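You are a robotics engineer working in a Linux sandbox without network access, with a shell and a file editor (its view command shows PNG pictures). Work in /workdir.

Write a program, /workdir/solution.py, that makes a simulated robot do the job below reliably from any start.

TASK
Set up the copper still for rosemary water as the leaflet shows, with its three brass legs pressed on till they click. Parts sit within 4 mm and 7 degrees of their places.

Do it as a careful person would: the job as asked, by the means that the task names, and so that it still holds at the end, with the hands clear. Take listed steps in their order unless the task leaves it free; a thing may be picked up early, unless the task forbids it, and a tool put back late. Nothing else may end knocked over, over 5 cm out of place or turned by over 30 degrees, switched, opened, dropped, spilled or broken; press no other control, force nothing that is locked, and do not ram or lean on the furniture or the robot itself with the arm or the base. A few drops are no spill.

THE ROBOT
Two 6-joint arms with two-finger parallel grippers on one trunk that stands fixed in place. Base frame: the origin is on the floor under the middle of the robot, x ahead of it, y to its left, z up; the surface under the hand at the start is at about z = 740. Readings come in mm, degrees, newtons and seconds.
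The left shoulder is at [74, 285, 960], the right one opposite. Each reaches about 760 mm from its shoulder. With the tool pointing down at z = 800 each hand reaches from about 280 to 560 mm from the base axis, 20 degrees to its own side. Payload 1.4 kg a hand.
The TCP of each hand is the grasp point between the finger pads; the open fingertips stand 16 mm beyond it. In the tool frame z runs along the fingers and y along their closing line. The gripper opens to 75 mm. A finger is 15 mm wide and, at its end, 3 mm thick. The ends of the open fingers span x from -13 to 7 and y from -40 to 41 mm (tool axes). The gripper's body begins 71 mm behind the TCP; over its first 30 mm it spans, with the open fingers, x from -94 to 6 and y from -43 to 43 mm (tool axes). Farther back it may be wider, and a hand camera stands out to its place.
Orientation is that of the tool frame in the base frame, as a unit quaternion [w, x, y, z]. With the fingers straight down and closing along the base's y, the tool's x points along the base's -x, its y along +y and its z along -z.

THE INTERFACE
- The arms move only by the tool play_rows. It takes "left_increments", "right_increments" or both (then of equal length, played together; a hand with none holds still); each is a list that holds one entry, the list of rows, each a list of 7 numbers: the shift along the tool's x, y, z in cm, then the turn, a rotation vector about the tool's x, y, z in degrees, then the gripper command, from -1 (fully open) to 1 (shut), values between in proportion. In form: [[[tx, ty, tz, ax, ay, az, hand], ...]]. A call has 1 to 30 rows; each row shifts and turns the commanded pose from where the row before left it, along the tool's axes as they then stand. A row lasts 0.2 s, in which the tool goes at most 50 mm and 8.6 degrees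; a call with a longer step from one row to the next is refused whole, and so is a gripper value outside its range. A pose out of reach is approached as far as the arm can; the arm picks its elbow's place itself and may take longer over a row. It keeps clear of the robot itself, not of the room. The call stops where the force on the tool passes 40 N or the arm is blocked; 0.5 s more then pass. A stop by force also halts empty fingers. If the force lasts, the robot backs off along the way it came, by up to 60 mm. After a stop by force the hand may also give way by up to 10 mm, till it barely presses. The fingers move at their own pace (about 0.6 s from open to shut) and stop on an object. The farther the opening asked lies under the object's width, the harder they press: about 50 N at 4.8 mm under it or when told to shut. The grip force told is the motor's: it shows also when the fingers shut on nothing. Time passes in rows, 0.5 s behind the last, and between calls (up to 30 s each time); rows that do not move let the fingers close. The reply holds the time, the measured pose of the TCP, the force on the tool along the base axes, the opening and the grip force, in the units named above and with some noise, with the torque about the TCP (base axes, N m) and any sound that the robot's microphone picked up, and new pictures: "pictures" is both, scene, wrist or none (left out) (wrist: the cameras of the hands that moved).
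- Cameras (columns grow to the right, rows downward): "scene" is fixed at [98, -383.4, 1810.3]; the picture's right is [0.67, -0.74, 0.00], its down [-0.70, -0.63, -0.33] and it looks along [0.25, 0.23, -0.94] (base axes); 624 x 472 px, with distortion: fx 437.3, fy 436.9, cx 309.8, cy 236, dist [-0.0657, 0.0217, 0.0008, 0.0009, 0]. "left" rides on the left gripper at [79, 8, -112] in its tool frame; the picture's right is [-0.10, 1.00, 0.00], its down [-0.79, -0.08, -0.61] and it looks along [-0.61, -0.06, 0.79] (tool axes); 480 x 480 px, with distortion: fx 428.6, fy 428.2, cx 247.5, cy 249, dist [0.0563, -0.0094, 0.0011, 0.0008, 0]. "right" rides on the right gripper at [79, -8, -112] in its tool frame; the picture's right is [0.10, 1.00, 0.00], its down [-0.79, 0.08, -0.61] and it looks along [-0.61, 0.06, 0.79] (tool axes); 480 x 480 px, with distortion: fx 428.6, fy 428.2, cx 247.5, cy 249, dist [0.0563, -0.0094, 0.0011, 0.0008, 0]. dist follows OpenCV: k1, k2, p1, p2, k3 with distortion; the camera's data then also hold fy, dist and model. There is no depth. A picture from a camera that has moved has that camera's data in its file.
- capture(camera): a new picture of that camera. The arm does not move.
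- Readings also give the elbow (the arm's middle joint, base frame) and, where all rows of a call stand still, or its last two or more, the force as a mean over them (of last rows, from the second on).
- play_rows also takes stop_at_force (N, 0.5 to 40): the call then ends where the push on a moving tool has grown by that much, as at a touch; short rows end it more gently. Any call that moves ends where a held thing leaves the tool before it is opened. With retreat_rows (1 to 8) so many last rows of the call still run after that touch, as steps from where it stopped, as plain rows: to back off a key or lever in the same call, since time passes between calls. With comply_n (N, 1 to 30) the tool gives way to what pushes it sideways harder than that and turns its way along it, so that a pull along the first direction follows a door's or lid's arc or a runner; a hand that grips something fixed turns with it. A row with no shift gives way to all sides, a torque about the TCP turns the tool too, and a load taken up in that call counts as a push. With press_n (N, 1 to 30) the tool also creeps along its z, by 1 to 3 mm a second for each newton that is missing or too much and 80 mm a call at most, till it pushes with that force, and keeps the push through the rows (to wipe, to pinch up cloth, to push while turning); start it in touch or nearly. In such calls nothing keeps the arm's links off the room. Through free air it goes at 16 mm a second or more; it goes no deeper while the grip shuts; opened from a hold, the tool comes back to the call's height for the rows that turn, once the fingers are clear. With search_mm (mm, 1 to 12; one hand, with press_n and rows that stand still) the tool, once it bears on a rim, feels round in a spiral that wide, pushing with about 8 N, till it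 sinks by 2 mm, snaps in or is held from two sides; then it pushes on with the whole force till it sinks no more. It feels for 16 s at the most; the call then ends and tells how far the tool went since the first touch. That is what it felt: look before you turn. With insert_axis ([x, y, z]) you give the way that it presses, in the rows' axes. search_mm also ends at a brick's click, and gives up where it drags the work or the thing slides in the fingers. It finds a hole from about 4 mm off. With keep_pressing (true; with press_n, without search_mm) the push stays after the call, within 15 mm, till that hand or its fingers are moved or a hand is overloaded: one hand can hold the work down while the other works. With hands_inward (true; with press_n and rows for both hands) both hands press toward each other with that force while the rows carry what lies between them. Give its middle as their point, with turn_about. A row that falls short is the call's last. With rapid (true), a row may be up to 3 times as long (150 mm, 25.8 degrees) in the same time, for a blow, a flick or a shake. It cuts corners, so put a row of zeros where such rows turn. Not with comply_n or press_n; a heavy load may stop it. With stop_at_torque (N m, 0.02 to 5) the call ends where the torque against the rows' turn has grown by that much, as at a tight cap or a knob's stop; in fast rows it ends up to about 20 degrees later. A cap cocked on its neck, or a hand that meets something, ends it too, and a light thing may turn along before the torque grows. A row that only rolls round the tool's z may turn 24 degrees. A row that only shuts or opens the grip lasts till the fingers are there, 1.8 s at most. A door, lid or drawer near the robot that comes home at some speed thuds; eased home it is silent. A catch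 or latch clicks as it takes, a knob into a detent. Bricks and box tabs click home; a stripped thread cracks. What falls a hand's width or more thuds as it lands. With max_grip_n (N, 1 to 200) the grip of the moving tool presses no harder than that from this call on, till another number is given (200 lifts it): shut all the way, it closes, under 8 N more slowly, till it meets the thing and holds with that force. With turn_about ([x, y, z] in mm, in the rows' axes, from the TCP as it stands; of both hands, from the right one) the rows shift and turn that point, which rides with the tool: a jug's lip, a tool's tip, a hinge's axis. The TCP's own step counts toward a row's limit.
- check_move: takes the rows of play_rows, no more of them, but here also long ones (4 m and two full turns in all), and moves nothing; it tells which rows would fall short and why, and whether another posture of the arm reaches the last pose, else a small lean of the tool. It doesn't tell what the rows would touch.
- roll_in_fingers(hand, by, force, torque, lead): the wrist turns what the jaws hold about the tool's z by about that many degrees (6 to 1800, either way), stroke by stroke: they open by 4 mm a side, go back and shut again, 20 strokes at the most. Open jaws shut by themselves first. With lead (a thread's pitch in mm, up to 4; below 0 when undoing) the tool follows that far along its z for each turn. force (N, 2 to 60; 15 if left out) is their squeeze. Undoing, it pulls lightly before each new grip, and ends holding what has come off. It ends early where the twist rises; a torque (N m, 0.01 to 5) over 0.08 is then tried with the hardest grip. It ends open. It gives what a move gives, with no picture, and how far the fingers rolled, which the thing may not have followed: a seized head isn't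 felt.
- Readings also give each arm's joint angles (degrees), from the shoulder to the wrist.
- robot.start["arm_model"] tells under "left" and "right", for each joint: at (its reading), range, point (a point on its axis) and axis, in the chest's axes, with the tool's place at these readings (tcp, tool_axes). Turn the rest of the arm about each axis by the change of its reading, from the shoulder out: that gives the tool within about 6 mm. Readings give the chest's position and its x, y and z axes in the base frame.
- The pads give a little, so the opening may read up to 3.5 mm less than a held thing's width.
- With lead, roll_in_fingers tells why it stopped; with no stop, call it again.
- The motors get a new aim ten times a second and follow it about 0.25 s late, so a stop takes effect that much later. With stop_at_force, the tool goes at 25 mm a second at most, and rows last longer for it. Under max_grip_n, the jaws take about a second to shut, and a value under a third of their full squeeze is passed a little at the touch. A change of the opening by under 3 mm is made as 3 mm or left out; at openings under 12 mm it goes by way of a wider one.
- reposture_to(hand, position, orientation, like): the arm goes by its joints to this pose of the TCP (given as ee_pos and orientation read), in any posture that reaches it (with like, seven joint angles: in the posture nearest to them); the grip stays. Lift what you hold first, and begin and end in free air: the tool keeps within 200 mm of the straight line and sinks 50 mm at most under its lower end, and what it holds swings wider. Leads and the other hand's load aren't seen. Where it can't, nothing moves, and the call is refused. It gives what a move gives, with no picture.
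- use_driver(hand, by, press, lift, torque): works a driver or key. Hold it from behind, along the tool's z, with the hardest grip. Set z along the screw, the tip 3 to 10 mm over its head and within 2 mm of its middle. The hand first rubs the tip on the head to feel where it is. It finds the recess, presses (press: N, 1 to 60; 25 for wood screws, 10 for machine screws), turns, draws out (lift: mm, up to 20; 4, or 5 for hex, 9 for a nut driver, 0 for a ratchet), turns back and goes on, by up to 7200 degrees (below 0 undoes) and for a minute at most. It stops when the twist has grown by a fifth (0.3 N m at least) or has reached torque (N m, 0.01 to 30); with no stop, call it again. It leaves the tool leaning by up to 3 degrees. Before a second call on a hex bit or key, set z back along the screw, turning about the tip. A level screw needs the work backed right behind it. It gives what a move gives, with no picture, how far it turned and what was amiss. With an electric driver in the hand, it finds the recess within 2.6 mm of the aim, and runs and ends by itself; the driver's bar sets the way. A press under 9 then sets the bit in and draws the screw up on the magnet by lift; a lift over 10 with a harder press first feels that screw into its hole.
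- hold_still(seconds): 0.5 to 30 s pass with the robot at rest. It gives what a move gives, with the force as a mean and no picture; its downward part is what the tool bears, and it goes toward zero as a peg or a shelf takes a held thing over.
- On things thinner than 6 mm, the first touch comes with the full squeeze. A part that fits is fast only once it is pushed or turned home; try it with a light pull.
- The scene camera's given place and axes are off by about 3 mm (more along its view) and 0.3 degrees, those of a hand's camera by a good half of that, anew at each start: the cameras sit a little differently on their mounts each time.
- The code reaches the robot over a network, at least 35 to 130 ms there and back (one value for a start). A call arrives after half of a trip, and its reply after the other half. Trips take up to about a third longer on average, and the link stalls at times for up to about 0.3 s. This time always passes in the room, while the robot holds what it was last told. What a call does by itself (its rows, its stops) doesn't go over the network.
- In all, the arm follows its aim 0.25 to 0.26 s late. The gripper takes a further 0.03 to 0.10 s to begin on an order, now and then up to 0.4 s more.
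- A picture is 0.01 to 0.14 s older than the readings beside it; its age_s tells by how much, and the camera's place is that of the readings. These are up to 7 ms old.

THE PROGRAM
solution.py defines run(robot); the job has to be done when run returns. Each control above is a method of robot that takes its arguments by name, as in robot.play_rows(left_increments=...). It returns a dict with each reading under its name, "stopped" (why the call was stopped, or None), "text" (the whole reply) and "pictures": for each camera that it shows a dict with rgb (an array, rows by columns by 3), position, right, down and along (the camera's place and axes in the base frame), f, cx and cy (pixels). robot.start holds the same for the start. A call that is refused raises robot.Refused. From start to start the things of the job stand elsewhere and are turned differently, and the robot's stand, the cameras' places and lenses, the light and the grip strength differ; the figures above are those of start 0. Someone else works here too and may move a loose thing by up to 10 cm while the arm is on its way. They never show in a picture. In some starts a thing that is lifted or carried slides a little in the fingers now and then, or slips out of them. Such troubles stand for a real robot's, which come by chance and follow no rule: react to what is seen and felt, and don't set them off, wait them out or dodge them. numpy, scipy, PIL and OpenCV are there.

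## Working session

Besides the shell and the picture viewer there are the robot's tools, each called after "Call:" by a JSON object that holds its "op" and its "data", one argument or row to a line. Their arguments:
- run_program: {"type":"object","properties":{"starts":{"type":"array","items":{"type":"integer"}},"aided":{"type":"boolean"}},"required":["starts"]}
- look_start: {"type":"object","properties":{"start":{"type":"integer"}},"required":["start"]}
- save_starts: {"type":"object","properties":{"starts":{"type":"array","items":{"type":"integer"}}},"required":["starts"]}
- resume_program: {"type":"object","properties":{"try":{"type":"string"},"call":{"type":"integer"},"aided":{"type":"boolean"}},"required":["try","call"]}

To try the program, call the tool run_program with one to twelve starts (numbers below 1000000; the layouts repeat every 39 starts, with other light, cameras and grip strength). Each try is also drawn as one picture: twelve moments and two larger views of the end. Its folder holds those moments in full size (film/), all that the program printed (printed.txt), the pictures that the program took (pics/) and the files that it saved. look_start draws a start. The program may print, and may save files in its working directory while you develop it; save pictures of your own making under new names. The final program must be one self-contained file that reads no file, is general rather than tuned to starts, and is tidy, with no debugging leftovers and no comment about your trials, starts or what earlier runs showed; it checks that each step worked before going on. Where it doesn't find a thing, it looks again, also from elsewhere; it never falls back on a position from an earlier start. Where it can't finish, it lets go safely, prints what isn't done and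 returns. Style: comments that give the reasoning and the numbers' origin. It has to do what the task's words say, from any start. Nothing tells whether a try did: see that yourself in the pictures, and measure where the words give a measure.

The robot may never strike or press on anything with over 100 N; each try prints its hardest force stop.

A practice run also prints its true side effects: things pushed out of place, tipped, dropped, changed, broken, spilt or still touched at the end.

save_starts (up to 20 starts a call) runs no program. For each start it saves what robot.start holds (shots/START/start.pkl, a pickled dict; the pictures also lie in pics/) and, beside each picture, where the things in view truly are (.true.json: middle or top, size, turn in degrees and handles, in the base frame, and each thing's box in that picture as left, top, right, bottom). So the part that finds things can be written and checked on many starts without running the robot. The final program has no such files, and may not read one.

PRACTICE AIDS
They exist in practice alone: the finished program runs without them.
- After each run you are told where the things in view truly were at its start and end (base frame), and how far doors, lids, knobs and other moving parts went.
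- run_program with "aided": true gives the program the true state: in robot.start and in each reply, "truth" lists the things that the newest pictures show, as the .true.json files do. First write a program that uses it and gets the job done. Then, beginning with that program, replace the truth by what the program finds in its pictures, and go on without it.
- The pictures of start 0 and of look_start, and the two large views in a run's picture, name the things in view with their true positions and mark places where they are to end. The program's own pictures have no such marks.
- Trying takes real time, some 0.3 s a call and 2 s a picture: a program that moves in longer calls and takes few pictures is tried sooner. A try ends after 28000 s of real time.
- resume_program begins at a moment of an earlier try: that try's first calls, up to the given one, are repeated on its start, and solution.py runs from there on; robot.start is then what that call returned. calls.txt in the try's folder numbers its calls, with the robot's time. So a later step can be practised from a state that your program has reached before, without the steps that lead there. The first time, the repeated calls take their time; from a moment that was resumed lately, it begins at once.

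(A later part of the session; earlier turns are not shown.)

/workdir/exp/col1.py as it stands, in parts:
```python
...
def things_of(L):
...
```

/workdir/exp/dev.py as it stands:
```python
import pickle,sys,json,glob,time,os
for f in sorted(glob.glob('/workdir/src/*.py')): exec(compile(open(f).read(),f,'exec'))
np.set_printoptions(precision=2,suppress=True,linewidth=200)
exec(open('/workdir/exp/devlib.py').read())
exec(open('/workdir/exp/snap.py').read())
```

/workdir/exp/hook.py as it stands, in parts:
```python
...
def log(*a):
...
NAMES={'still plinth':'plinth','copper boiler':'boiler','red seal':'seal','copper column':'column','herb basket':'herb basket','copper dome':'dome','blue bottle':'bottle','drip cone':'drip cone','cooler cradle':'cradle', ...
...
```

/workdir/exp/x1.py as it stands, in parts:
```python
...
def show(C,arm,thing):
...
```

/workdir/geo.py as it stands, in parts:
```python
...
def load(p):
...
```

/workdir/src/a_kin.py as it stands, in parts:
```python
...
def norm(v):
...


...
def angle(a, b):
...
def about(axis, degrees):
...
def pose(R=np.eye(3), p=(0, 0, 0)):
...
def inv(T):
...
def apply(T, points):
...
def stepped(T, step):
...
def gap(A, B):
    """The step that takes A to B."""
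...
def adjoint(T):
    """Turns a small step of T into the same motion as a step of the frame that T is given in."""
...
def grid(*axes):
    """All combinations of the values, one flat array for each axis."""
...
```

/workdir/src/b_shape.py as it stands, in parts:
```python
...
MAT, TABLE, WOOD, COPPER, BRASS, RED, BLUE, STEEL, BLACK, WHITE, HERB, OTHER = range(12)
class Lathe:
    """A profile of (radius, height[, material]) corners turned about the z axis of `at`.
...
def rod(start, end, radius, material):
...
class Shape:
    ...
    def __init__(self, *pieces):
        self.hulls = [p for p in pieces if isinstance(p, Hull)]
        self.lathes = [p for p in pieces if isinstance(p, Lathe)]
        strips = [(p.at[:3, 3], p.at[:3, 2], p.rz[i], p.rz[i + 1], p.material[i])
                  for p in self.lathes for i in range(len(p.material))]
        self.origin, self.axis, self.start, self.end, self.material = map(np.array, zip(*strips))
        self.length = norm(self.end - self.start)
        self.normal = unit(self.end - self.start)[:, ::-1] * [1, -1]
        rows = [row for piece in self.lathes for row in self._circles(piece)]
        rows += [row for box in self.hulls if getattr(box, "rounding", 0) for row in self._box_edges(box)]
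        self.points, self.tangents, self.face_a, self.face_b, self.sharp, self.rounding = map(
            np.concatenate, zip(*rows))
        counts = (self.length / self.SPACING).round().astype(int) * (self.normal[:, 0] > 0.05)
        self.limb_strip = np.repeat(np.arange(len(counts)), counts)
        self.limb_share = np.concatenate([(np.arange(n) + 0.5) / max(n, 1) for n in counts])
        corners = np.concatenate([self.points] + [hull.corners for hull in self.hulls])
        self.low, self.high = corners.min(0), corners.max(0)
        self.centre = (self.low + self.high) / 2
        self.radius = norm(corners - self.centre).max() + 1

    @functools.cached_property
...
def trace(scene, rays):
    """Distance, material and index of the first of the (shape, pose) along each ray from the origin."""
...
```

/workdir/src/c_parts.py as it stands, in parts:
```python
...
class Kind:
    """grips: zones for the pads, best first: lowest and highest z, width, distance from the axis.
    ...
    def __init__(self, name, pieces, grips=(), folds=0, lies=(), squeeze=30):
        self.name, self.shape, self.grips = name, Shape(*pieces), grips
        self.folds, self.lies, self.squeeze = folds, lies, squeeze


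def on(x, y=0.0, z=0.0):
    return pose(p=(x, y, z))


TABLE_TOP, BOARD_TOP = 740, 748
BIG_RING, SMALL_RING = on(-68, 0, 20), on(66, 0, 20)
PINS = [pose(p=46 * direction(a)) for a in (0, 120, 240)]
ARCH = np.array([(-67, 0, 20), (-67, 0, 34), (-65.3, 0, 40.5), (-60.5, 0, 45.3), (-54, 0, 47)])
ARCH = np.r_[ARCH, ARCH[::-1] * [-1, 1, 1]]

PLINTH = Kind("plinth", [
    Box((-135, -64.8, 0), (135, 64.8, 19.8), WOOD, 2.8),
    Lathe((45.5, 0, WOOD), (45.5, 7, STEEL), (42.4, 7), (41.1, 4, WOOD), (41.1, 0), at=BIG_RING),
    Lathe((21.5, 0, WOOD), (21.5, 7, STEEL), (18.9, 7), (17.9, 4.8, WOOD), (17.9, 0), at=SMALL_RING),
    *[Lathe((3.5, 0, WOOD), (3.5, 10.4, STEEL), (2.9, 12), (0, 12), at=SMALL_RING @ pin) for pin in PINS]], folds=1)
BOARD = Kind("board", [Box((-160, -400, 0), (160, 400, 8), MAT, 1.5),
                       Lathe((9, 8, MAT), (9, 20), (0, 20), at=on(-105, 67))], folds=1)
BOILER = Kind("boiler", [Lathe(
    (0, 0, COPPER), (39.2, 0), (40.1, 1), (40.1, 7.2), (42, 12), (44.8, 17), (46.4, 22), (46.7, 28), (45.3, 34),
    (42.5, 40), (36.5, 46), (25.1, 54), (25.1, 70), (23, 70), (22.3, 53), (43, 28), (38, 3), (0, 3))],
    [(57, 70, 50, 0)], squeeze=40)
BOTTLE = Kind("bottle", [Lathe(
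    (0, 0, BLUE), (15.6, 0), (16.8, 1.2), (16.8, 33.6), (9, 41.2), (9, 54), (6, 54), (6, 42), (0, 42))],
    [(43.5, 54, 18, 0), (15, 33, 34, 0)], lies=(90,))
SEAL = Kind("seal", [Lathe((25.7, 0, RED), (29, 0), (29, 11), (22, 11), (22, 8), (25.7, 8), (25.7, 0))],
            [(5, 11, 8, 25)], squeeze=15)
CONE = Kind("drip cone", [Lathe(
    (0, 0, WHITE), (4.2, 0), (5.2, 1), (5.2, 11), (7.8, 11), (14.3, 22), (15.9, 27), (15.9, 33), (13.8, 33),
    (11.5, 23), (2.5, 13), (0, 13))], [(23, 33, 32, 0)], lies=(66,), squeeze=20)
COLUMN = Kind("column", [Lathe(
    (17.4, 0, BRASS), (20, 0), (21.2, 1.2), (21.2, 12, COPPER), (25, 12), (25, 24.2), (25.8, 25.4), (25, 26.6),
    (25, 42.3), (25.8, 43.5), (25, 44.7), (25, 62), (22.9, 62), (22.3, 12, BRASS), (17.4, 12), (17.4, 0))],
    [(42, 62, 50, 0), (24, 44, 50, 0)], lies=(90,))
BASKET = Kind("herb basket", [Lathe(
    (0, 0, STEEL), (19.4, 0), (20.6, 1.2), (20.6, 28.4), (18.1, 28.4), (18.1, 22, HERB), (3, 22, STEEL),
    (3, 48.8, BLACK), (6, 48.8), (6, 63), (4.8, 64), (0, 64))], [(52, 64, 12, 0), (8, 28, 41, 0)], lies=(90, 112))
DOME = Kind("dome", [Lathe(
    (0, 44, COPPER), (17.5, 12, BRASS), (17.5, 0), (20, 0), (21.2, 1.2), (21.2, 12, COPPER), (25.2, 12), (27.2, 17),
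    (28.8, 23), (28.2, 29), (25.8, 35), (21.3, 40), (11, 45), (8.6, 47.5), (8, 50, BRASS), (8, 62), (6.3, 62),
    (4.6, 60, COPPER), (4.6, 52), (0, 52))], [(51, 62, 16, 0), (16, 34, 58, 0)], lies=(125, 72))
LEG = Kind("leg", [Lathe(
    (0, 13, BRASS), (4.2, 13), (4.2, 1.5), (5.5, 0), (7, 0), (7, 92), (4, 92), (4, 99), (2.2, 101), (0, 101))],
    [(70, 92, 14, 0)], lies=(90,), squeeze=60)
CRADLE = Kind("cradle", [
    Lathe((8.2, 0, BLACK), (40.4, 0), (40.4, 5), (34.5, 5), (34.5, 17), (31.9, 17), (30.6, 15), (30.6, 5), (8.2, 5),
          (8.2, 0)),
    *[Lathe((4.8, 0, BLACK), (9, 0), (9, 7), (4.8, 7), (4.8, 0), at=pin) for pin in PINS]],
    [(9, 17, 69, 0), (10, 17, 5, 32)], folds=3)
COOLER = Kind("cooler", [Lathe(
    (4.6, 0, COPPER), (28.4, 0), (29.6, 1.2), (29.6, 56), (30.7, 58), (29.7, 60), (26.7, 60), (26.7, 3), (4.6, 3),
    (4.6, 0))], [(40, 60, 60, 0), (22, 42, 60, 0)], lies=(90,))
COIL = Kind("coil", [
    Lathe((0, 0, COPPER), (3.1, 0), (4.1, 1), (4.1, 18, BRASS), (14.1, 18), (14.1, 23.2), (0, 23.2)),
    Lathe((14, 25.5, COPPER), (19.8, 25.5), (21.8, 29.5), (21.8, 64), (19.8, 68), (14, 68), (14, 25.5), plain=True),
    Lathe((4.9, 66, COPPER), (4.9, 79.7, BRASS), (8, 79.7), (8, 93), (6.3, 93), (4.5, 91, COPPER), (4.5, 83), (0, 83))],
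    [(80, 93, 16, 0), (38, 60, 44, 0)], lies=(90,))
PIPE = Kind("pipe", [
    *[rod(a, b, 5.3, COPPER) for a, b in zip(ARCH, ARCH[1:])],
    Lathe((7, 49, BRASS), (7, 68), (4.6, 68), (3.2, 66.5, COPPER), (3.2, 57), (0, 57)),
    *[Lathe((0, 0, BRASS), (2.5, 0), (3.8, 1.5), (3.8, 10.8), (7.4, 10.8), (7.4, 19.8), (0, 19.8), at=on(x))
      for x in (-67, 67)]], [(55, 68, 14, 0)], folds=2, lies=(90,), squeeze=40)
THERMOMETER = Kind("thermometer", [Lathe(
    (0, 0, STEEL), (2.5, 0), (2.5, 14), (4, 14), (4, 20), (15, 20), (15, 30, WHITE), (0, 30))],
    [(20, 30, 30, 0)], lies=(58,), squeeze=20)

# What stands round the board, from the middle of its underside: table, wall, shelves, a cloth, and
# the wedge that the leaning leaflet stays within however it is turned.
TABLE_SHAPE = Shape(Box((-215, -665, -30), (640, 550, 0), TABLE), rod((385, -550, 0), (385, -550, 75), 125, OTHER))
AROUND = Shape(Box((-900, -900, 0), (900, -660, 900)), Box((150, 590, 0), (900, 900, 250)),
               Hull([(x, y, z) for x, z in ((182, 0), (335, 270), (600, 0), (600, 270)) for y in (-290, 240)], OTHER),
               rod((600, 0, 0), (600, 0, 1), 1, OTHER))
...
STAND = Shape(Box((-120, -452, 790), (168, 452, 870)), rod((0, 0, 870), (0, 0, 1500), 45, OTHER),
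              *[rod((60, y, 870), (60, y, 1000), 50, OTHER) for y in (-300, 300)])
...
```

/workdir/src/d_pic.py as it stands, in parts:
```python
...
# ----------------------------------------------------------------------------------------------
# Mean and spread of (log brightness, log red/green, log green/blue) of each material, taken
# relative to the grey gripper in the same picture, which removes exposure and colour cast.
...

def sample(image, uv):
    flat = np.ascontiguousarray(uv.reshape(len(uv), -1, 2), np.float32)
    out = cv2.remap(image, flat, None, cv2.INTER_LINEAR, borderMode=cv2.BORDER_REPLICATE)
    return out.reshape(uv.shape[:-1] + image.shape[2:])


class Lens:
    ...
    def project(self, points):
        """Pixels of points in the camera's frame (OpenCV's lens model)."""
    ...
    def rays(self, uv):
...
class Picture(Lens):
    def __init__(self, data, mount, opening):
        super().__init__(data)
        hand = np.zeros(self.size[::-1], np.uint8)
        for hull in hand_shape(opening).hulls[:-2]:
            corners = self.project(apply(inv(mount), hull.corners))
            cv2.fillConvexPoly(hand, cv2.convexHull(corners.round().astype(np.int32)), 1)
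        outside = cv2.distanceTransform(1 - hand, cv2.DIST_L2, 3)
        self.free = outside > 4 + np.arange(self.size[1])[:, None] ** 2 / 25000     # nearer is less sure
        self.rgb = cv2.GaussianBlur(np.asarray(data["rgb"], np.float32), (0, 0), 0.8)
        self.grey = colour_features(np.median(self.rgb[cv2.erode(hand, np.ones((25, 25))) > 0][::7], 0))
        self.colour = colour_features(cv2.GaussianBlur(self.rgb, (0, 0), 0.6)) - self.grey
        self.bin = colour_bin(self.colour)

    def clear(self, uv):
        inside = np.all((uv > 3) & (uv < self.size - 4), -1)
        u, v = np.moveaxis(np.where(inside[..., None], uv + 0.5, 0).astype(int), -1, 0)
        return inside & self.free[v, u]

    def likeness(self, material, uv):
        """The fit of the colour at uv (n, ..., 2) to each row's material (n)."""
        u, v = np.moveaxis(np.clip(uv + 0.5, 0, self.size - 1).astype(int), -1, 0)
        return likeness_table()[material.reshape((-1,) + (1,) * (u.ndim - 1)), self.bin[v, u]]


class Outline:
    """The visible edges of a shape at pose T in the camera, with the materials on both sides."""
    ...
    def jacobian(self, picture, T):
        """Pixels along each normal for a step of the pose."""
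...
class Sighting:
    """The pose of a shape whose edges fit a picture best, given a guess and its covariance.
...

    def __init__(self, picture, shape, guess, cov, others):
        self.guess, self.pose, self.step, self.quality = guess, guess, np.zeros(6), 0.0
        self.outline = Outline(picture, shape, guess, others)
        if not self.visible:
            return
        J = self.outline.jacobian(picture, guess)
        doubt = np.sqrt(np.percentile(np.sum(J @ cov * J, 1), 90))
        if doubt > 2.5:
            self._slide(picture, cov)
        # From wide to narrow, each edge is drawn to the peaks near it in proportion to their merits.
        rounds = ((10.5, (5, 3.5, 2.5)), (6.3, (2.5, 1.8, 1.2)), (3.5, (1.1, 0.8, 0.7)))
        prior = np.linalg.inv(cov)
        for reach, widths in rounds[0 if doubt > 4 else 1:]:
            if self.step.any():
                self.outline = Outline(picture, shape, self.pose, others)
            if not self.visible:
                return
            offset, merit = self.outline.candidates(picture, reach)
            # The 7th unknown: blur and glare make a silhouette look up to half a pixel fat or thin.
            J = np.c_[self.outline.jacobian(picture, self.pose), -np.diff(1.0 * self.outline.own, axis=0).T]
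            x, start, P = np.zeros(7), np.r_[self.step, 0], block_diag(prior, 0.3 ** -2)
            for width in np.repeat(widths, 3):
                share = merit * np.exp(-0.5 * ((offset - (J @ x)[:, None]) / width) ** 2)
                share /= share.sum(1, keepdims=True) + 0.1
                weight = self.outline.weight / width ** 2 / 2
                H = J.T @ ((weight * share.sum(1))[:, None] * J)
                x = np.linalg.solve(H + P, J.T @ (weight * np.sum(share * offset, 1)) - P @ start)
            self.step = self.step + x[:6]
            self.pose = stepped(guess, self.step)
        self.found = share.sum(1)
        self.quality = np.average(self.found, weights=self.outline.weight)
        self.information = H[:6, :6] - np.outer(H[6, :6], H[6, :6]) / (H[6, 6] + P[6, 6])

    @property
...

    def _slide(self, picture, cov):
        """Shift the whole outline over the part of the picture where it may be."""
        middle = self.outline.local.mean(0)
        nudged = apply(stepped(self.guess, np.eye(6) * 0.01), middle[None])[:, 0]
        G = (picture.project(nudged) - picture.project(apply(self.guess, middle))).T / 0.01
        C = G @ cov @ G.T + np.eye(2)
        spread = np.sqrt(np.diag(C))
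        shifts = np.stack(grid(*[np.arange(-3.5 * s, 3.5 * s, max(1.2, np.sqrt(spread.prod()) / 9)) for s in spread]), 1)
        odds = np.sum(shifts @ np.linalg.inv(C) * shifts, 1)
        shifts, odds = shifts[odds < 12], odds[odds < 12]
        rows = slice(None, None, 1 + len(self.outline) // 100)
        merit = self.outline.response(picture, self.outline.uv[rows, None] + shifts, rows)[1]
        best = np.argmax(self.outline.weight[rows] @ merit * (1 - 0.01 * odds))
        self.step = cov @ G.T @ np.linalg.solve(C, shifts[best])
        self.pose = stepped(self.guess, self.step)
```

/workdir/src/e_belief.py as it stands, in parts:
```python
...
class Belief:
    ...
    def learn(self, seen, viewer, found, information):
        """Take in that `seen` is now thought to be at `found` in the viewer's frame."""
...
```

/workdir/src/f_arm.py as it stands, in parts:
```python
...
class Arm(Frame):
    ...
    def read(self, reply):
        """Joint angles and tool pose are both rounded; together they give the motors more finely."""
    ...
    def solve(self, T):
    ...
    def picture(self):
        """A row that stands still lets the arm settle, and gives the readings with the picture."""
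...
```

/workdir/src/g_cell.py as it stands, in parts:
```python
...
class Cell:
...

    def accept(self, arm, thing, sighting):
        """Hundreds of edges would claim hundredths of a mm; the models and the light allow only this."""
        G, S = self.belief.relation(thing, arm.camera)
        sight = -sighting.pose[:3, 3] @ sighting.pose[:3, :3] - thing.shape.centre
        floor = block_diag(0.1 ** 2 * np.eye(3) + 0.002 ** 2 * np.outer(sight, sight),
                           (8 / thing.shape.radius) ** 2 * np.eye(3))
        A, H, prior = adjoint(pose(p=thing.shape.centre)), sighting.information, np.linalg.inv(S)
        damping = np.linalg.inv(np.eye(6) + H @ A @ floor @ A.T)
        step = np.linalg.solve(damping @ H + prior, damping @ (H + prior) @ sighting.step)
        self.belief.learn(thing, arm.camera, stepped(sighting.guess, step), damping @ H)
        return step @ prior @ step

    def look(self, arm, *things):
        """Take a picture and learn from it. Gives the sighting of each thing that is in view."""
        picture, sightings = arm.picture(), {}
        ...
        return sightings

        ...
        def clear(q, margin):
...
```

View /workdir/v/o.png

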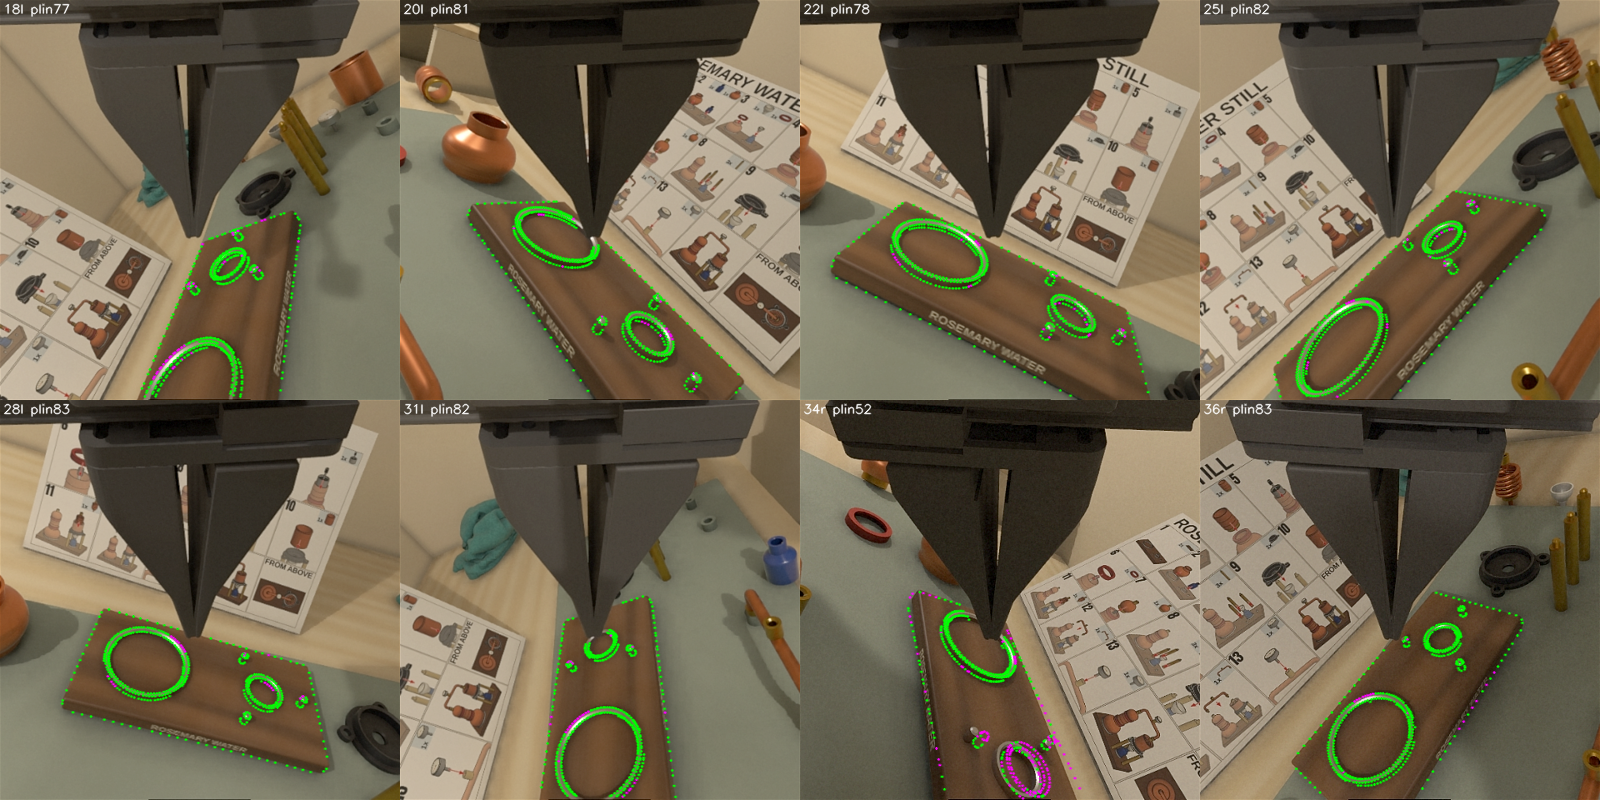

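```bash
cd /workdir; cat > exp/col2.py <<'E'
exec(open('/workdir/exp/col1.py').read().split("if __name__")[0])
A=np.array([[1,0,0],[0,1,-0.4],[0,0,1]])
MEAN=np.zeros((12,3));MEAN[MAT]=[1,-.11,0];MEAN[TABLE]=[1.33,.015,.12];MEAN[WOOD]=[.5,.175,.22]
data={}
for run in sorted(glob.glob('/workdir/runs/013_*')):
    if run.endswith('t9'): continue
    L=load(run);th=things_of(L)
    for s in L['snaps']:
        if s['tag']!='raster': continue
        pic=picture(s);C=inv(s['cam']);sc=[];ok=[]
        board=[T for k,T,_ in th if k is BOARD][0]
        for k,T,tilt in th:
            T=C@T;good=k is BOARD
            if tilt<2 and k is not BOARD:
                S=Sighting(pic,k.shape,T,np.diag([2,2,1,1,1,1 if k.folds else .1])**2.,[(k2.shape,C@T2) for k2,T2,_ in th if k2 is not k and k2 is not BOARD]+[(BOARD.shape,C@board),(TABLE_SHAPE,C@board)])
                if S.visible and S.quality>0.4: T=S.pose;good=True
            sc.append((k.shape,T) if good else (Shape(rod(k.shape.centre-Z*k.shape.radius,k.shape.centre+Z*k.shape.radius,k.shape.radius,OTHER)),T));ok.append(k.name)
        sc+=[(TABLE_SHAPE,C@board),(AROUND,C@board),(STAND,C)];ok+=['table','around','stand']
        u,v=grid(np.arange(1,480,2),np.arange(1,480,2));uv=np.c_[u,v].astype(float)
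        d,m,i=trace(sc,pic.rays(uv));lab=(i*16+m).reshape(240,240).astype(np.float32)
        same=(cv2.erode(lab,np.ones((3,3)))==cv2.dilate(lab,np.ones((3,3)))).ravel()&pic.clear(uv)&(m!=OTHER)
        col=pic.colour[v,u]@A.T
        res=(col-MEAN[m]).reshape(240,240,3)[::5,::5];floor=((m<=WOOD)&pic.clear(uv)).reshape(240,240)[::5,::5];off=np.zeros_like(res)
        for sd in ([.6,.04,.12],[.4,.025,.06]):
            w=floor/(1+np.sum(((res-off)/sd)**2,-1))**2
            blur=lambda x:cv2.GaussianBlur(x,(0,0),8,borderType=cv2.BORDER_CONSTANT)
            off=blur(res*w[...,None])/(blur(w)[...,None]+0.003)
        col=col-cv2.resize(off,(240,240)).reshape(-1,3)
        for key in set(zip(i[same],m[same])):
            sel=np.flatnonzero(same&(i==key[0])&(m==key[1]));sel=sel[::1+len(sel)//400]
            data.setdefault((ok[key[0]],key[1]),[]).append(col[sel])
MN='MAT TABLE WOOD COPPER BRASS RED BLUE STEEL BLACK WHITE HERB'.split()
np.set_printoptions(precision=3)
for key in sorted(data,key=lambda k:k[1]):
    c=np.concatenate(data[key]);p=np.percentile(c,[5,16,50,84,95],axis=0)
    print('%-12s %-6s %6d'%(key[0],MN[key[1]],len(c)),p[:,0].round(2),p[:,1],p[:,2].round(2))
E
time python exp/col2.py
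```

```text
board        MAT     53453 [0.68 0.87 1.02 1.09 1.15] [-0.126 -0.119 -0.11  -0.102 -0.093] [-0.03 -0.02 -0.    0.01  0.04]
table        TABLE   62854 [0.98 1.18 1.33 1.39 1.45] [0.002 0.008 0.015 0.025 0.032] [0.08 0.1  0.12 0.15 0.17]
plinth       WOOD    28098 [-0.03  0.25  0.49  0.64  0.71] [0.115 0.154 0.174 0.189 0.2  ] [0.14 0.18 0.23 0.29 0.33]
boiler       COPPER  17431 [-0.43  0.12  0.5   0.88  1.4 ] [0.202 0.256 0.356 0.424 1.155] [0.24 0.37 0.54 0.67 0.79]
pipe         COPPER   7816 [0.24 0.4  0.68 1.17 1.41] [0.229 0.283 0.344 0.37  0.382] [0.23 0.34 0.55 0.66 0.73]
coil         COPPER   3367 [-0.17  0.17  0.64  0.93  1.2 ] [0.282 0.331 0.367 0.52  0.74 ] [0.25 0.4  0.57 0.71 0.85]
dome         COPPER   4088 [0.26 0.36 0.57 0.82 1.44] [0.207 0.279 0.359 0.382 0.396] [0.24 0.42 0.58 0.66 0.7 ]
column       COPPER   5225 [-0.36  0.07  0.45  0.76  0.81] [0.258 0.327 0.377 0.567 0.835] [0.35 0.46 0.61 0.95 1.11]
cooler       COPPER   7879 [-0.17  0.05  0.39  0.69  0.85] [0.215 0.246 0.389 1.451 1.852] [0.19 0.42 0.61 0.9  1.23]
pipe         BRASS    2078 [0.01 0.16 0.44 0.75 1.04] [-0.314 -0.263 -0.167 -0.086  0.006] [0.54 0.79 1.06 1.38 1.54]
leg          BRASS   11983 [0.16 0.25 0.42 0.63 0.8 ] [-0.392 -0.348 -0.262 -0.158 -0.109] [0.39 0.65 1.08 1.38 1.65]
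coil         BRASS     798 [-0.17  0.19  0.55  0.78  0.96] [-0.305 -0.257 -0.091  0.178  0.383] [0.66 0.98 1.24 1.42 1.55]
dome         BRASS     412 [-0.22 -0.04  0.25  0.52  0.79] [-0.328 -0.287 -0.174  0.031  0.157] [0.92 1.08 1.36 1.52 1.65]
column       BRASS     330 [-0.05  0.05  0.17  0.3   0.36] [-0.286 -0.215 -0.059  0.281  0.41 ] [0.77 0.88 1.12 1.37 1.49]
seal         RED     12180 [-0.3   0.35  0.68  0.73  0.76] [0.837 0.873 0.921 0.954 0.983] [0.05 0.07 0.1  0.14 0.24]
bottle       BLUE     3782 [-0.6   0.04  0.38  0.62  0.84] [-0.407 -0.147 -0.024  0.063  0.107] [-1.04 -0.88 -0.6  -0.32 -0.14]
plinth       STEEL    3860 [0.99 1.06 1.18 1.3  1.53] [-0.003  0.006  0.016  0.025  0.032] [-0.11 -0.07 -0.03  0.    0.02]
thermometer  STEEL     127 [0.67 0.71 0.83 0.96 1.11] [-0.121 -0.039  0.001  0.022  0.025] [-0.03 -0.02  0.07  0.11  0.13]
herb basket  STEEL    3294 [0.28 0.5  0.72 0.91 1.11] [-0.147 -0.127 -0.106 -0.048 -0.01 ] [-0.06 -0.04 -0.01  0.02  0.06]
cradle       BLACK   13933 [-1.19 -0.77 -0.15  0.08  0.2 ] [-0.065 -0.024  0.009  0.036  0.064] [-0.15 -0.09 -0.03  0.03  0.07]
herb basket  BLACK     884 [-0.38 -0.15  0.1   0.28  0.53] [-0.103 -0.073 -0.016  0.01   0.03 ] [-0.11 -0.09 -0.05  0.03  0.07]
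drip cone    WHITE    5626 [0.49 0.65 0.89 1.28 1.48] [-0.03  -0.018 -0.008  0.     0.008] [-0.11 -0.09 -0.06 -0.02  0.  ]
thermometer  WHITE    2533 [1.21 1.41 1.57 1.69 1.71] [-0.009 -0.004  0.002  0.01   0.042] [-0.07 -0.07 -0.05 -0.02 -0.  ]
herb basket  HERB     3460 [-0.34 -0.08  0.2   0.42  0.53] [-0.472 -0.448 -0.415 -0.352 -0.292] [0.18 0.24 0.3  0.35 0.39]
real	0m31.844s
user	0m56.364s
sys	0m3.250s
```

```bash
cd /workdir; python - <<'E'
import re
s=open('src/d_pic.py').read()
a=s.index('# Mean and spread of');b=s.index('def sample(')
s=s[:a]+'''# A colour is (light, tint, warmth): log brightness, log red/green less 0.4 of the warmth (the share
# that goes with a lamp's colour), log green/blue; all relative to the grey fingers, which removes
# exposure and cast. Material, mean and spread, as measured on the kit:
COLOURS = np.array([
    [MAT, 0.98, -0.110, 0.00, 0.25, 0.016, 0.035],
    [TABLE, 1.28, 0.016, 0.12, 0.25, 0.016, 0.04],
    [WOOD, 0.45, 0.172, 0.23, 0.30, 0.030, 0.07],
    [COPPER, 0.55, 0.36, 0.57, 0.40, 0.07, 0.16],
    [COPPER, 1.30, 0.24, 0.28, 0.30, 0.07, 0.12],       # its glare
    [COPPER, -0.10, 1.00, 0.80, 0.40, 0.45, 0.35],      # its hollows
    [BRASS, 0.40, -0.20, 1.15, 0.35, 0.16, 0.33],
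    [RED, 0.55, 0.92, 0.11, 0.35, 0.10, 0.08],
    [BLUE, 0.30, -0.05, -0.60, 0.45, 0.15, 0.28],
    [STEEL, 1.10, 0.010, -0.01, 0.35, 0.025, 0.06],
    [BLACK, -0.30, 0.005, -0.03, 0.45, 0.04, 0.07],
    [WHITE, 1.10, -0.005, -0.055, 0.45, 0.018, 0.045],
    [HERB, 0.15, -0.41, 0.30, 0.30, 0.07, 0.08]])


def colour_features(rgb):
    r, g, b = np.moveaxis(np.log(rgb + 4), -1, 0)      # the 4 keeps the grain of dark pixels small
    return np.stack([np.log(rgb.mean(-1) + 4), r - g - 0.4 * (g - b), g - b], -1)


def colour_bin(colour):
    """Index into the table of likenesses; the bins are finest near grey, where materials crowd."""
    light = np.clip(colour[..., 0] * 6 + 12.5, 0, 31).astype(np.int32)
    hue = np.clip(np.arcsinh(colour[..., 1:] * np.float32([14, 10])) * 7 + 28.5, 0, 55).astype(np.int32)
    return (light * 56 + hue[..., 0]) * 56 + hue[..., 1]


@functools.lru_cache(maxsize=None)
def likeness_table():
    """For each material and colour bin how well they fit: 1 for the material that fits best."""
    hues = np.sinh((np.arange(56) - 28) / 7)
    colours = np.stack(grid((np.arange(32) - 12) / 6, hues / 14, hues / 10), -1)
    fits = np.zeros((OTHER, len(colours)))
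    for material, *row in COLOURS:
        odds = np.sum(((colours - row[:3]) / row[3:]) ** 2, -1)
        fits[int(material)] += (1 + odds / 5) ** -4 / np.sqrt(np.prod(row[3:]))
    return np.sqrt(np.concatenate([fits / fits.max(0), np.ones_like(fits[:1])])).astype(np.float32)


'''+s[b:]
s=s.replace('''        self.colour = colour_features(cv2.GaussianBlur(self.rgb, (0, 0), 0.6)) - self.grey
        self.bin = colour_bin(self.colour)
''','''        self.colour = colour_features(cv2.GaussianBlur(self.rgb, (0, 0), 0.6)) - self.grey
        self.colour -= self._lighting()
        self.bin = colour_bin(self.colour)

    def _lighting(self):
        """The light changes over the table, and is not the fingers'. Mat, table and plinth show how."""
        off = self.colour[5::10, 5::10, None] - COLOURS[:3, 1:4]
        light, blur = np.zeros(3), functools.partial(cv2.GaussianBlur, ksize=(0, 0), sigmaX=8, borderType=0)
        for spread in ([0.6, 0.035, 0.12], [0.5, 0.025, 0.08], [0.4, 0.02, 0.06]):
            weight = self.free[5::10, 5::10, None] / (1 + np.sum(((off - light[..., None, :]) / spread) ** 2, -1)) ** 2
            light = blur(np.sum(off * weight[..., None], 2)) / (blur(weight.sum(2)) + 0.003)[..., None]
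        return cv2.resize(light.astype(np.float32), self.free.shape[::-1])
''')
s=s.replace('''        J = self.outline.jacobian(picture, guess)
        doubt = np.sqrt(np.percentile(np.sum(J @ cov * J, 1), 90))
        if doubt > 2.5:
            self._slide(picture, cov)
        # From wide to narrow, each edge is drawn to the peaks near it in proportion to their merits.
        rounds = ((10.5, (5, 3.5, 2.5)), (6.3, (2.5, 1.8, 1.2)), (3.5, (1.1, 0.8, 0.7)))
        prior = np.linalg.inv(cov)
        for reach, widths in rounds[0 if doubt > 4 else 1:]:
''','''        J, rest = self.outline.jacobian(picture, guess), cov
        if np.percentile(np.sum(J @ cov * J, 1), 90) > 2.5 ** 2:
            rest = self._slide(picture, cov)
        doubt = np.sqrt(np.percentile(np.sum(J @ rest * J, 1), 90))
        # From wide to narrow, each edge is drawn to the peaks near it in proportion to their merits.
        rounds = ((31.5, (16, 12, 9)), (18.9, (9, 7, 5)), (10.5, (5, 3.5, 2.5)), (6.3, (2.5, 1.8, 1.2)),
                  (3.5, (1.1, 0.8, 0.7)))
        prior = np.linalg.inv(cov)
        for reach, widths in rounds[np.sum(doubt < np.array([8, 4.5, 2])):]:
''')
s=s.replace('''        """Shift the whole outline over the part of the picture where it may be."""''','''        """Shift the whole outline over the part of the picture where it may be. Gives the doubt that is left."""''')
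s=s.replace('''        self.pose = stepped(self.guess, self.step)
''','''        self.pose = stepped(self.guess, self.step)
        return cov - cov @ G.T @ np.linalg.solve(C, G @ cov)
''')
open('src/d_pic.py','w').write(s)
E
cat > exp/t_conv.py <<'E'
exec(open('/workdir/exp/dev.py').read())
rng=np.random.default_rng(0);res=[];t0=time.time()
for run in sorted(glob.glob('/workdir/runs/013_*')):
    L=load(run)
    for s in [s for s in L['snaps'] if s['tag']=='calib'][::2]:
        g=s['sights'][0]
        if g['q']<0.74: continue
        pic=picture(s);T=g['pose'];A=adjoint(inv(T)@pose(p=(0,0,-100)))*[12,12,12,3,3,3];cov=A@A.T+np.diag([5,5,1,.5,.5,3])**2.
        q0=Sighting(pic,PLINTH.shape,T,np.eye(6),[]).quality
        for i in range(3):
            S=Sighting(pic,PLINTH.shape,stepped(T,rng.multivariate_normal(np.zeros(6),cov)),cov,[])
            e=gap(T,S.pose);res.append((norm(e[:3]),norm(e[3:]),S.quality,q0,g['q']))
res=np.array(res);ok=(res[:,0]<3)&(res[:,1]<1)
print(len(res),ok.mean(),'q ok',np.percentile(res[ok,2],[0,5,50]),'q bad',np.sort(res[~ok,2]),'q0',res[:,3:].mean(0),time.time()-t0)
E
python exp/t_conv.py
```

```text
189 0.9470899470899471 q ok [0.75 0.77 0.82] q bad [0.32 0.36 0.47 0.48 0.49 0.51 0.52 0.53 0.58 0.6 ] q0 [0.82 0.81] 20.848029375076294
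```

```bash
cd /workdir; python - <<'E'
s=open('src/d_pic.py').read()
s=s.replace('''    def __init__(self, picture, shape, guess, cov, others):
        self.guess, self.pose, self.step, self.quality = guess, guess, np.zeros(6), 0.0
        self.outline = Outline(picture, shape, guess, others)
        if not self.visible:
            return
        J, rest = self.outline.jacobian(picture, guess), cov
''','''    def __init__(self, picture, shape, guess, cov, others, start=np.zeros(6)):
        self.guess, self.pose, self.step, self.quality = guess, stepped(guess, start), start, 0.0
        self.outline = Outline(picture, shape, self.pose, others)
        if not self.visible:
            return
        J, rest = self.outline.jacobian(picture, self.pose), cov
''')
s=s.replace('''        self.quality = np.average(self.found, weights=self.outline.weight)
''','''        self.edge = np.average(self.found, weights=self.outline.weight)
        self.fill = self._fill(picture, shape, others)
        self.quality = self.edge * self.fill
''')
s=s.replace('''    def _slide(self, picture, cov):''','''    def _fill(self, picture, shape, others):
        """How well the colours within the outline fit."""
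        uv = self.outline.uv
        uv = np.stack(grid(*np.linspace(uv.min(0), uv.max(0), 18).T), 1)
        _, material, index = trace([(shape, self.pose)] + others, picture.rays(uv))
        inside = (index == 0) & picture.clear(uv)
        return (picture.likeness(material[inside], uv[inside]).sum() + 1) / (inside.sum() + 1.5)

    def _slide(self, picture, cov):''')
s=s.replace('''        nudged = apply(stepped(self.guess, np.eye(6) * 0.01), middle[None])[:, 0]
        G = (picture.project(nudged) - picture.project(apply(self.guess, middle))).T / 0.01
''','''        nudged = apply(stepped(self.pose, np.eye(6) * 0.01), middle[None])[:, 0]
        G = (picture.project(nudged) - picture.project(apply(self.pose, middle))).T / 0.01
''')
s=s.replace('''        self.step = cov @ G.T @ np.linalg.solve(C, shifts[best])
''','''        self.step = self.step + cov @ G.T @ np.linalg.solve(C, shifts[best])
''')
s=s.replace("""            if self.step.any():
                self.outline =""","""            if self.step is not start:
                self.outline =""").replace("x, start, P = np.zeros(7), np.r_[self.step, 0], block","x, before, P = np.zeros(7), np.r_[self.step, 0], block").replace("- P @ start)","- P @ before)")
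s=s.replace('''        self.information = H[:6, :6] - np.outer(H[6, :6], H[6, :6]) / (H[6, 6] + P[6, 6])
''','''        # Hundreds of edges would claim hundredths of a mm; the models and the light allow only this.
        H = H[:6, :6] - np.outer(H[6, :6], H[6, :6]) / (H[6, 6] + P[6, 6])
        sight, A = -self.pose[:3, 3] @ self.pose[:3, :3] - shape.centre, adjoint(pose(p=shape.centre))
        floor = block_diag(0.1 ** 2 * np.eye(3) + 0.002 ** 2 * np.outer(sight, sight),
                           (8 / shape.radius) ** 2 * np.eye(3))
        damping = np.linalg.inv(np.eye(6) + H @ A @ floor @ A.T)
        self.information = damping @ H
        self.step = np.linalg.solve(self.information + prior, damping @ (H + prior) @ self.step)
        self.pose, self.surprise = stepped(guess, self.step), self.step @ prior @ self.step
''')
open('src/d_pic.py','w').write(s)
s=open('src/g_cell.py').read()
a=s.index('    def accept(');b=s.index('    def look(')
s=s[:a]+'''    def accept(self, arm, thing, sighting):
        self.belief.learn(thing, arm.camera, sighting.pose, sighting.information)
        return sighting.surprise

'''+s[b:]
open('src/g_cell.py','w').write(s)
s=open('src/c_parts.py').read()
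a=s.index('THERMOMETER =');b=s.index('# What stands round')
s=s[:a]+'''THERMOMETER = Kind("thermometer", [Lathe(
    (0, 0, STEEL), (2.5, 0), (2.5, 14), (4.5, 14), (4.5, 18.5), (15, 18.5), (15, 29), (13.5, 30, WHITE), (0, 30))],
    [(19.5, 30, 30, 0)], lies=(90, 40, 180), squeeze=20)

'''+s[b:]
s=s.replace("(0, 0, STEEL), (19.4, 0), (20.6, 1.2), (20.6, 28.4), (18.1","(0, 0, MAT), (19.4, 0), (20.6, 1.2), (20.6, 28.4, STEEL), (18.1")
s=s.replace('''        self.folds, self.lies, self.squeeze = folds, lies, squeeze
''','''        self.folds, self.lies, self.squeeze = folds, lies, squeeze

    def attitudes(self):
        """The turns in which it may rest, close enough together for its edges to take over."""
        step = min(20, 1200 / self.shape.radius)
        yaws = [np.arange(0, 360 / self.folds, step) if self.folds else [0]] + [
            np.arange(0, 360, step) if tilt < 180 else [0] for tilt in self.lies]
        return np.concatenate([about(Z, yaw) @ about(X, tilt) for yaw, tilt in zip(yaws, (0, *self.lies))])

    def lowest(self, R):
        return (self.shape.corners @ R[2]).min()
''')
open('src/c_parts.py','w').write(s)
s=open('src/b_shape.py').read()
s=s.replace('''        corners = np.concatenate([self.points] + [hull.corners for hull in self.hulls])
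        self.low, self.high = corners.min(0), corners.max(0)
        self.centre = (self.low + self.high) / 2
        self.radius = norm(corners - self.centre).max() + 1
''','''        self.corners = np.concatenate([self.points] + [hull.corners for hull in self.hulls])
        self.low, self.high = self.corners.min(0), self.corners.max(0)
        self.centre = (self.low + self.high) / 2
        self.radius = norm(self.corners - self.centre).max() + 1
''')
open('src/b_shape.py','w').write(s)
E
cat > src/d_search.py <<'E'


# ----------------------------------------------------------------------------------------------
# Searching: colour tells where a thing may be and how it may lie, then its edges decide.
# ----------------------------------------------------------------------------------------------
class View:
    """A picture with its camera's pose, and what every third pixel should show."""
    UV = np.stack(grid(np.arange(1.0, 480, 3), np.arange(1.0, 480, 3))[::-1], 1)
    SIDE = 160

    def __init__(self, picture, camera, scene):
        self.picture, self.camera, self.others = picture, camera, []
        self.rays, self.open = picture.rays(self.UV), picture.clear(self.UV)
        self.distance, self.material = np.full(len(self.UV), np.inf), np.full(len(self.UV), OTHER)
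        self.likeness = likeness_table()[:, picture.bin[1::3, 1::3].ravel()]
        self.include(scene)

    def include(self, scene):
        scene = [(shape, inv(self.camera) @ T) for shape, T in scene]
        distance, material, _ = trace(scene, self.rays)
        self.material = np.where(distance < self.distance, material, self.material)
        self.distance, self.others = np.minimum(distance, self.distance), self.others + scene

    def evidence(self):
        """For each material and pixel, by how much it fits better than the floor that should be there."""
        floor = self.likeness[self.material, np.arange(len(self.UV))]
        floor = np.where(self.material <= TABLE, self.likeness[:WOOD].max(0), floor)
        return ((self.likeness - floor) * (self.open & (self.material <= WOOD))).reshape(-1, self.SIDE, self.SIDE)

    def resting(self, kind, R, uv, floor_at):
        """The pose in which a thing, turned by R, rests with its middle at a pixel."""
        eye, ray = self.camera[:3, 3], self.camera[:3, :3] @ self.picture.rays(np.asarray(uv, float))
        middle, height = eye + ray * (BOARD_TOP - eye[2]) / ray[2], R[2] @ kind.shape.centre - kind.lowest(R)
        for _ in range(2):
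            middle = eye + ray * (floor_at(middle) + height - eye[2]) / ray[2]
        return pose(R, middle - R @ kind.shape.centre)

    def guesses(self, kind, floor_at):
        """(overlap, pose) for the likeliest attitudes at each patch of the kind's colours."""
        evidence, shape, attitudes = self.evidence(), kind.shape, kind.attitudes()
        own = [m for m in {*shape.material, *(hull.material for hull in shape.hulls)} if m != MAT]
        patches = np.maximum(evidence[own].max(0), 0)
        if np.sum(patches > 0.5) < 12:
            return
        scale = self.picture.focal[0] / 3 * shape.radius        # coarse pixels, times the distance
        smooth = cv2.GaussianBlur(patches ** 2, (0, 0), 0.4 * scale / np.median(self.distance[patches.ravel() > 0.5]))
        peaks = np.flatnonzero((smooth == cv2.dilate(smooth, np.ones((9, 9)))) & (smooth > 0.05))
        for peak in peaks[np.argsort(-smooth.ravel()[peaks])[:5]]:
            if (self.camera[2, :3] @ self.rays[peak]) > -0.25:
                continue
            found = []
            for R in attitudes:
                T = inv(self.camera) @ self.resting(kind, R, self.UV[peak], floor_at)
                radius = scale / apply(T, shape.centre)[2]
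                around = np.stack(grid(*[np.unique(np.linspace(-1.2, 1.2, 25) * radius // 1)] * 2), 1)
                shifts = np.stack(grid(*[np.unique(np.linspace(-0.6, 0.6, 13) * radius // 1)] * 2), 1)
                around = around[norm(around) < 1.2 * radius]
                distance, material, _ = trace([(shape, T)], self.picture.rays(self.UV[peak] + 3 * around))
                inside = distance < np.inf
                u, v = np.clip(self.UV[peak] // 3 + around[:, None] + shifts, 0, self.SIDE - 1).astype(int).T
                gain = evidence[material[inside], v[:, inside], u[:, inside]].sum(1)
                gain = (gain - 0.6 * patches[v[:, ~inside], u[:, ~inside]].sum(1)) / max(inside.sum(), 1)
                found.append((gain.max(), R, self.UV[peak] + 3 * shifts[gain.argmax()]))
            # Upright is the likeliest by far, and is tried in any case.
            best = sorted(range(len(found)), key=lambda i: -found[i][0] - (i == 0 and not kind.folds))[:4]
            for gain, R, uv in (found[i] for i in best if found[i][0] > 0.08):
                yield gain, self.resting(kind, R, uv, floor_at)


def rest_covariance(kind, T, tilt=7):
    """Of a pose that rests on the floor, or with one side on the board's edge (by up to 17 degrees)."""
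    reach = 0.1 * kind.shape.radius
    A = adjoint(pose(T[:3, :3].T, kind.shape.centre)) * [reach, reach, 2.5, tilt, tilt, 7]
    return A @ A.T


def agree(views, kind, T, cov):
    """Fit a pose to all views that show it. Gives the mean quality, and the pose."""
    A = adjoint(pose(p=kind.shape.centre)) * [1.5, 1.5, 1.5, 0.3, 0.3, 0.3]        # each camera's own error
    qualities, weights, noise = [0], [12], A @ A.T
    for view in views:
        middle = apply(inv(view.camera) @ T, kind.shape.centre)
        if middle[2] < 50 or norm(middle[:2]) > 0.8 * middle[2] + kind.shape.radius:
            continue
        seen = Sighting(view.picture, kind.shape, inv(view.camera) @ T, cov + noise, view.others)
        if seen.visible:
            qualities.append(seen.quality)
            weights.append(len(seen.outline))
        if seen.quality > 0.3:
            T = stepped(T, cov @ np.linalg.solve(cov + noise, seen.step))
            H = np.linalg.solve(np.eye(6) + seen.information @ noise, seen.information)
            cov = np.linalg.inv(np.linalg.inv(cov) + H)
    return np.average(qualities, weights=weights), T


def search(views, kind, floor_at):
    """(quality, pose) of the few places where a thing of this kind fits best."""
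    guesses = sorted(((gain, view, T) for view in views for gain, T in view.guesses(kind, floor_at)),
                     key=lambda guess: -guess[0])
    fits = [(*agree([view], kind, T, rest_covariance(kind, T)), view) for _, view, T in guesses[:24]]
    found = []
    for quality, T, first in sorted(fits, key=lambda fit: -fit[0]):
        alike = [norm(apply(T, kind.shape.centre) - apply(U, kind.shape.centre)) < 10
                 and angle(T[:3, 2], U[:3, 2]) < 25 for _, U in found]
        if quality > 0.2 and len(found) < 5 and not any(alike):
            found.append(agree([first] + [v for v in views if v is not first], kind, T, rest_covariance(kind, T)))
    return found
E
cat > exp/t_search.py <<'E'
exec(open('/workdir/exp/col1.py').read().split("if __name__")[0])
def views_of(L,board,plinth):
    sc=[(BOARD.shape,board),(TABLE_SHAPE,board),(AROUND,board),(STAND,np.eye(4)),(PLINTH.shape,plinth)]
    return [View(picture(s),s['cam'],sc) for s in L['snaps'] if s['tag']=='raster']
if __name__=='__main__':
  for r in sys.argv[1].split(','):
    L=load('013_start'+r);th=things_of(L);board=[T for k,T,_ in th if k is BOARD][0];plinth=[T for k,T,_ in th if k is PLINTH][0]
    t0=time.time();V=views_of(L,board,plinth);print('==',r,'views %.1f'%(time.time()-t0))
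    floor=lambda p:748 if abs(p[0]-board[0,3])<160 and abs(p[1]-board[1,3])<400 else 740
    for k in (BOILER,BOTTLE,SEAL,CONE,COLUMN,BASKET,DOME,LEG,CRADLE,COOLER,COIL,PIPE,THERMOMETER):
        t0=time.time();F=search(V,k,floor);out=[]
        for q,T in sorted(F,key=lambda f:-f[0]):
            c=apply(T,k.shape.centre);t=min([t for t in L['truth'] if t['name'] in NAMES],key=lambda t:norm(c-t['centre']));d=norm(c-t['centre']);tilt=angle(T[:3,2],Z)
            out.append('%.2f:%s'%(q,('OK %.0f T%.0f/%.0f'%(d,tilt,t['tilt']) if NAMES[t['name']]==k.name else NAMES[t['name']][:4]) if d<25 else '?'))
        print('%-12s %.1fs'%(k.name,time.time()-t0),'  '.join(out))
E
export OMP_NUM_THREADS=1; python exp/t_search.py 35 > /tmp/o1 & python exp/t_search.py 14 >/tmp/o2; wait; cat /tmp/o1 /tmp/o2
```

```text
== 35 views 1.0
boiler       1.3s 0.65:OK 3 T0/0  0.27:cool  0.25:cool  0.23:cool  0.22:cool
bottle       1.3s 0.51:OK 1 T6/0  0.30:OK 15 T86/0  0.25:OK 13 T90/0  0.14:?
seal         0.1s 0.63:OK 0 T0/0
drip cone    1.1s 0.54:OK 2 T66/66  0.35:OK 14 T78/66  0.28:?  0.27:OK 13 T5/66  0.20:ther
column       2.8s 0.39:cool  0.36:cool  0.33:cool  0.30:?  0.29:cool
herb basket  2.2s 0.56:OK 1 T1/0
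dome         3.4s 0.69:OK 6 T15/15  0.40:OK 12 T67/15  0.35:OK 9 T64/15  0.26:?  0.22:cool
leg          1.6s 0.75:OK 3 T1/0  0.74:OK 2 T1/0  0.26:?  0.25:?  0.24:?
cradle       0.9s 0.76:OK 12 T1/0  0.76:OK 14 T1/0
cooler       2.4s 0.69:OK 3 T0/0  0.45:OK 1 T88/0  0.43:OK 2 T89/0  0.43:OK 1 T84/0  0.41:boil
coil         2.4s 0.53:OK 3 T83/89  0.29:?  0.29:dome  0.28:dome  0.25:?
pipe         2.5s 0.66:OK 1 T0/0  0.15:?  0.13:?
thermometer  3.1s 0.51:OK 4 T34/35  0.39:OK 6 T105/35  0.37:OK 12 T176/35  0.37:OK 2 T97/35  0.35:OK 7 T49/35
== 14 views 1.0
boiler       1.0s 0.65:OK 3 T0/0  0.24:cool  0.20:colu  0.20:?  0.10:?
bottle       1.3s 0.66:OK 1 T90/90  0.45:OK 13 T16/90  0.42:OK 19 T92/90  0.27:OK 21 T82/90  0.26:OK 24 T89/90
seal         0.2s 0.60:OK 1 T0/0  0.56:OK 3 T2/0
drip cone    1.5s 0.78:OK 2 T1/0  0.70:OK 13 T45/0  0.62:OK 14 T46/0  0.62:OK 15 T44/0  0.60:OK 11 T39/0
column       3.1s 0.71:OK 2 T0/0  0.35:cool  0.30:OK 9 T76/0  0.28:OK 23 T76/0  0.24:boil
herb basket  2.7s 0.56:OK 1 T0/0  0.16:OK 13 T90/0  0.15:OK 12 T90/0  0.14:OK 12 T90/0
dome         4.3s 0.64:OK 3 T124/125  0.33:OK 13 T5/125  0.29:?  0.26:colu  0.23:?
leg          2.1s 0.81:?  0.23:?  0.19:?  0.19:?  0.16:?
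cradle       1.4s 0.58:OK 13 T0/0
cooler       2.4s 0.74:OK 2 T8/9  0.40:OK 1 T100/9  0.38:colu  0.37:colu  0.33:boil
coil         2.8s 0.65:OK 6 T5/0  0.34:?  0.31:?  0.25:colu  0.22:?
pipe         3.9s 0.71:OK 1 T0/0  0.28:?  0.13:?  0.09:?  0.06:dome
thermometer  3.2s 0.66:drip  0.63:OK 2 T3/0  0.57:drip  0.57:drip  0.45:drip
```

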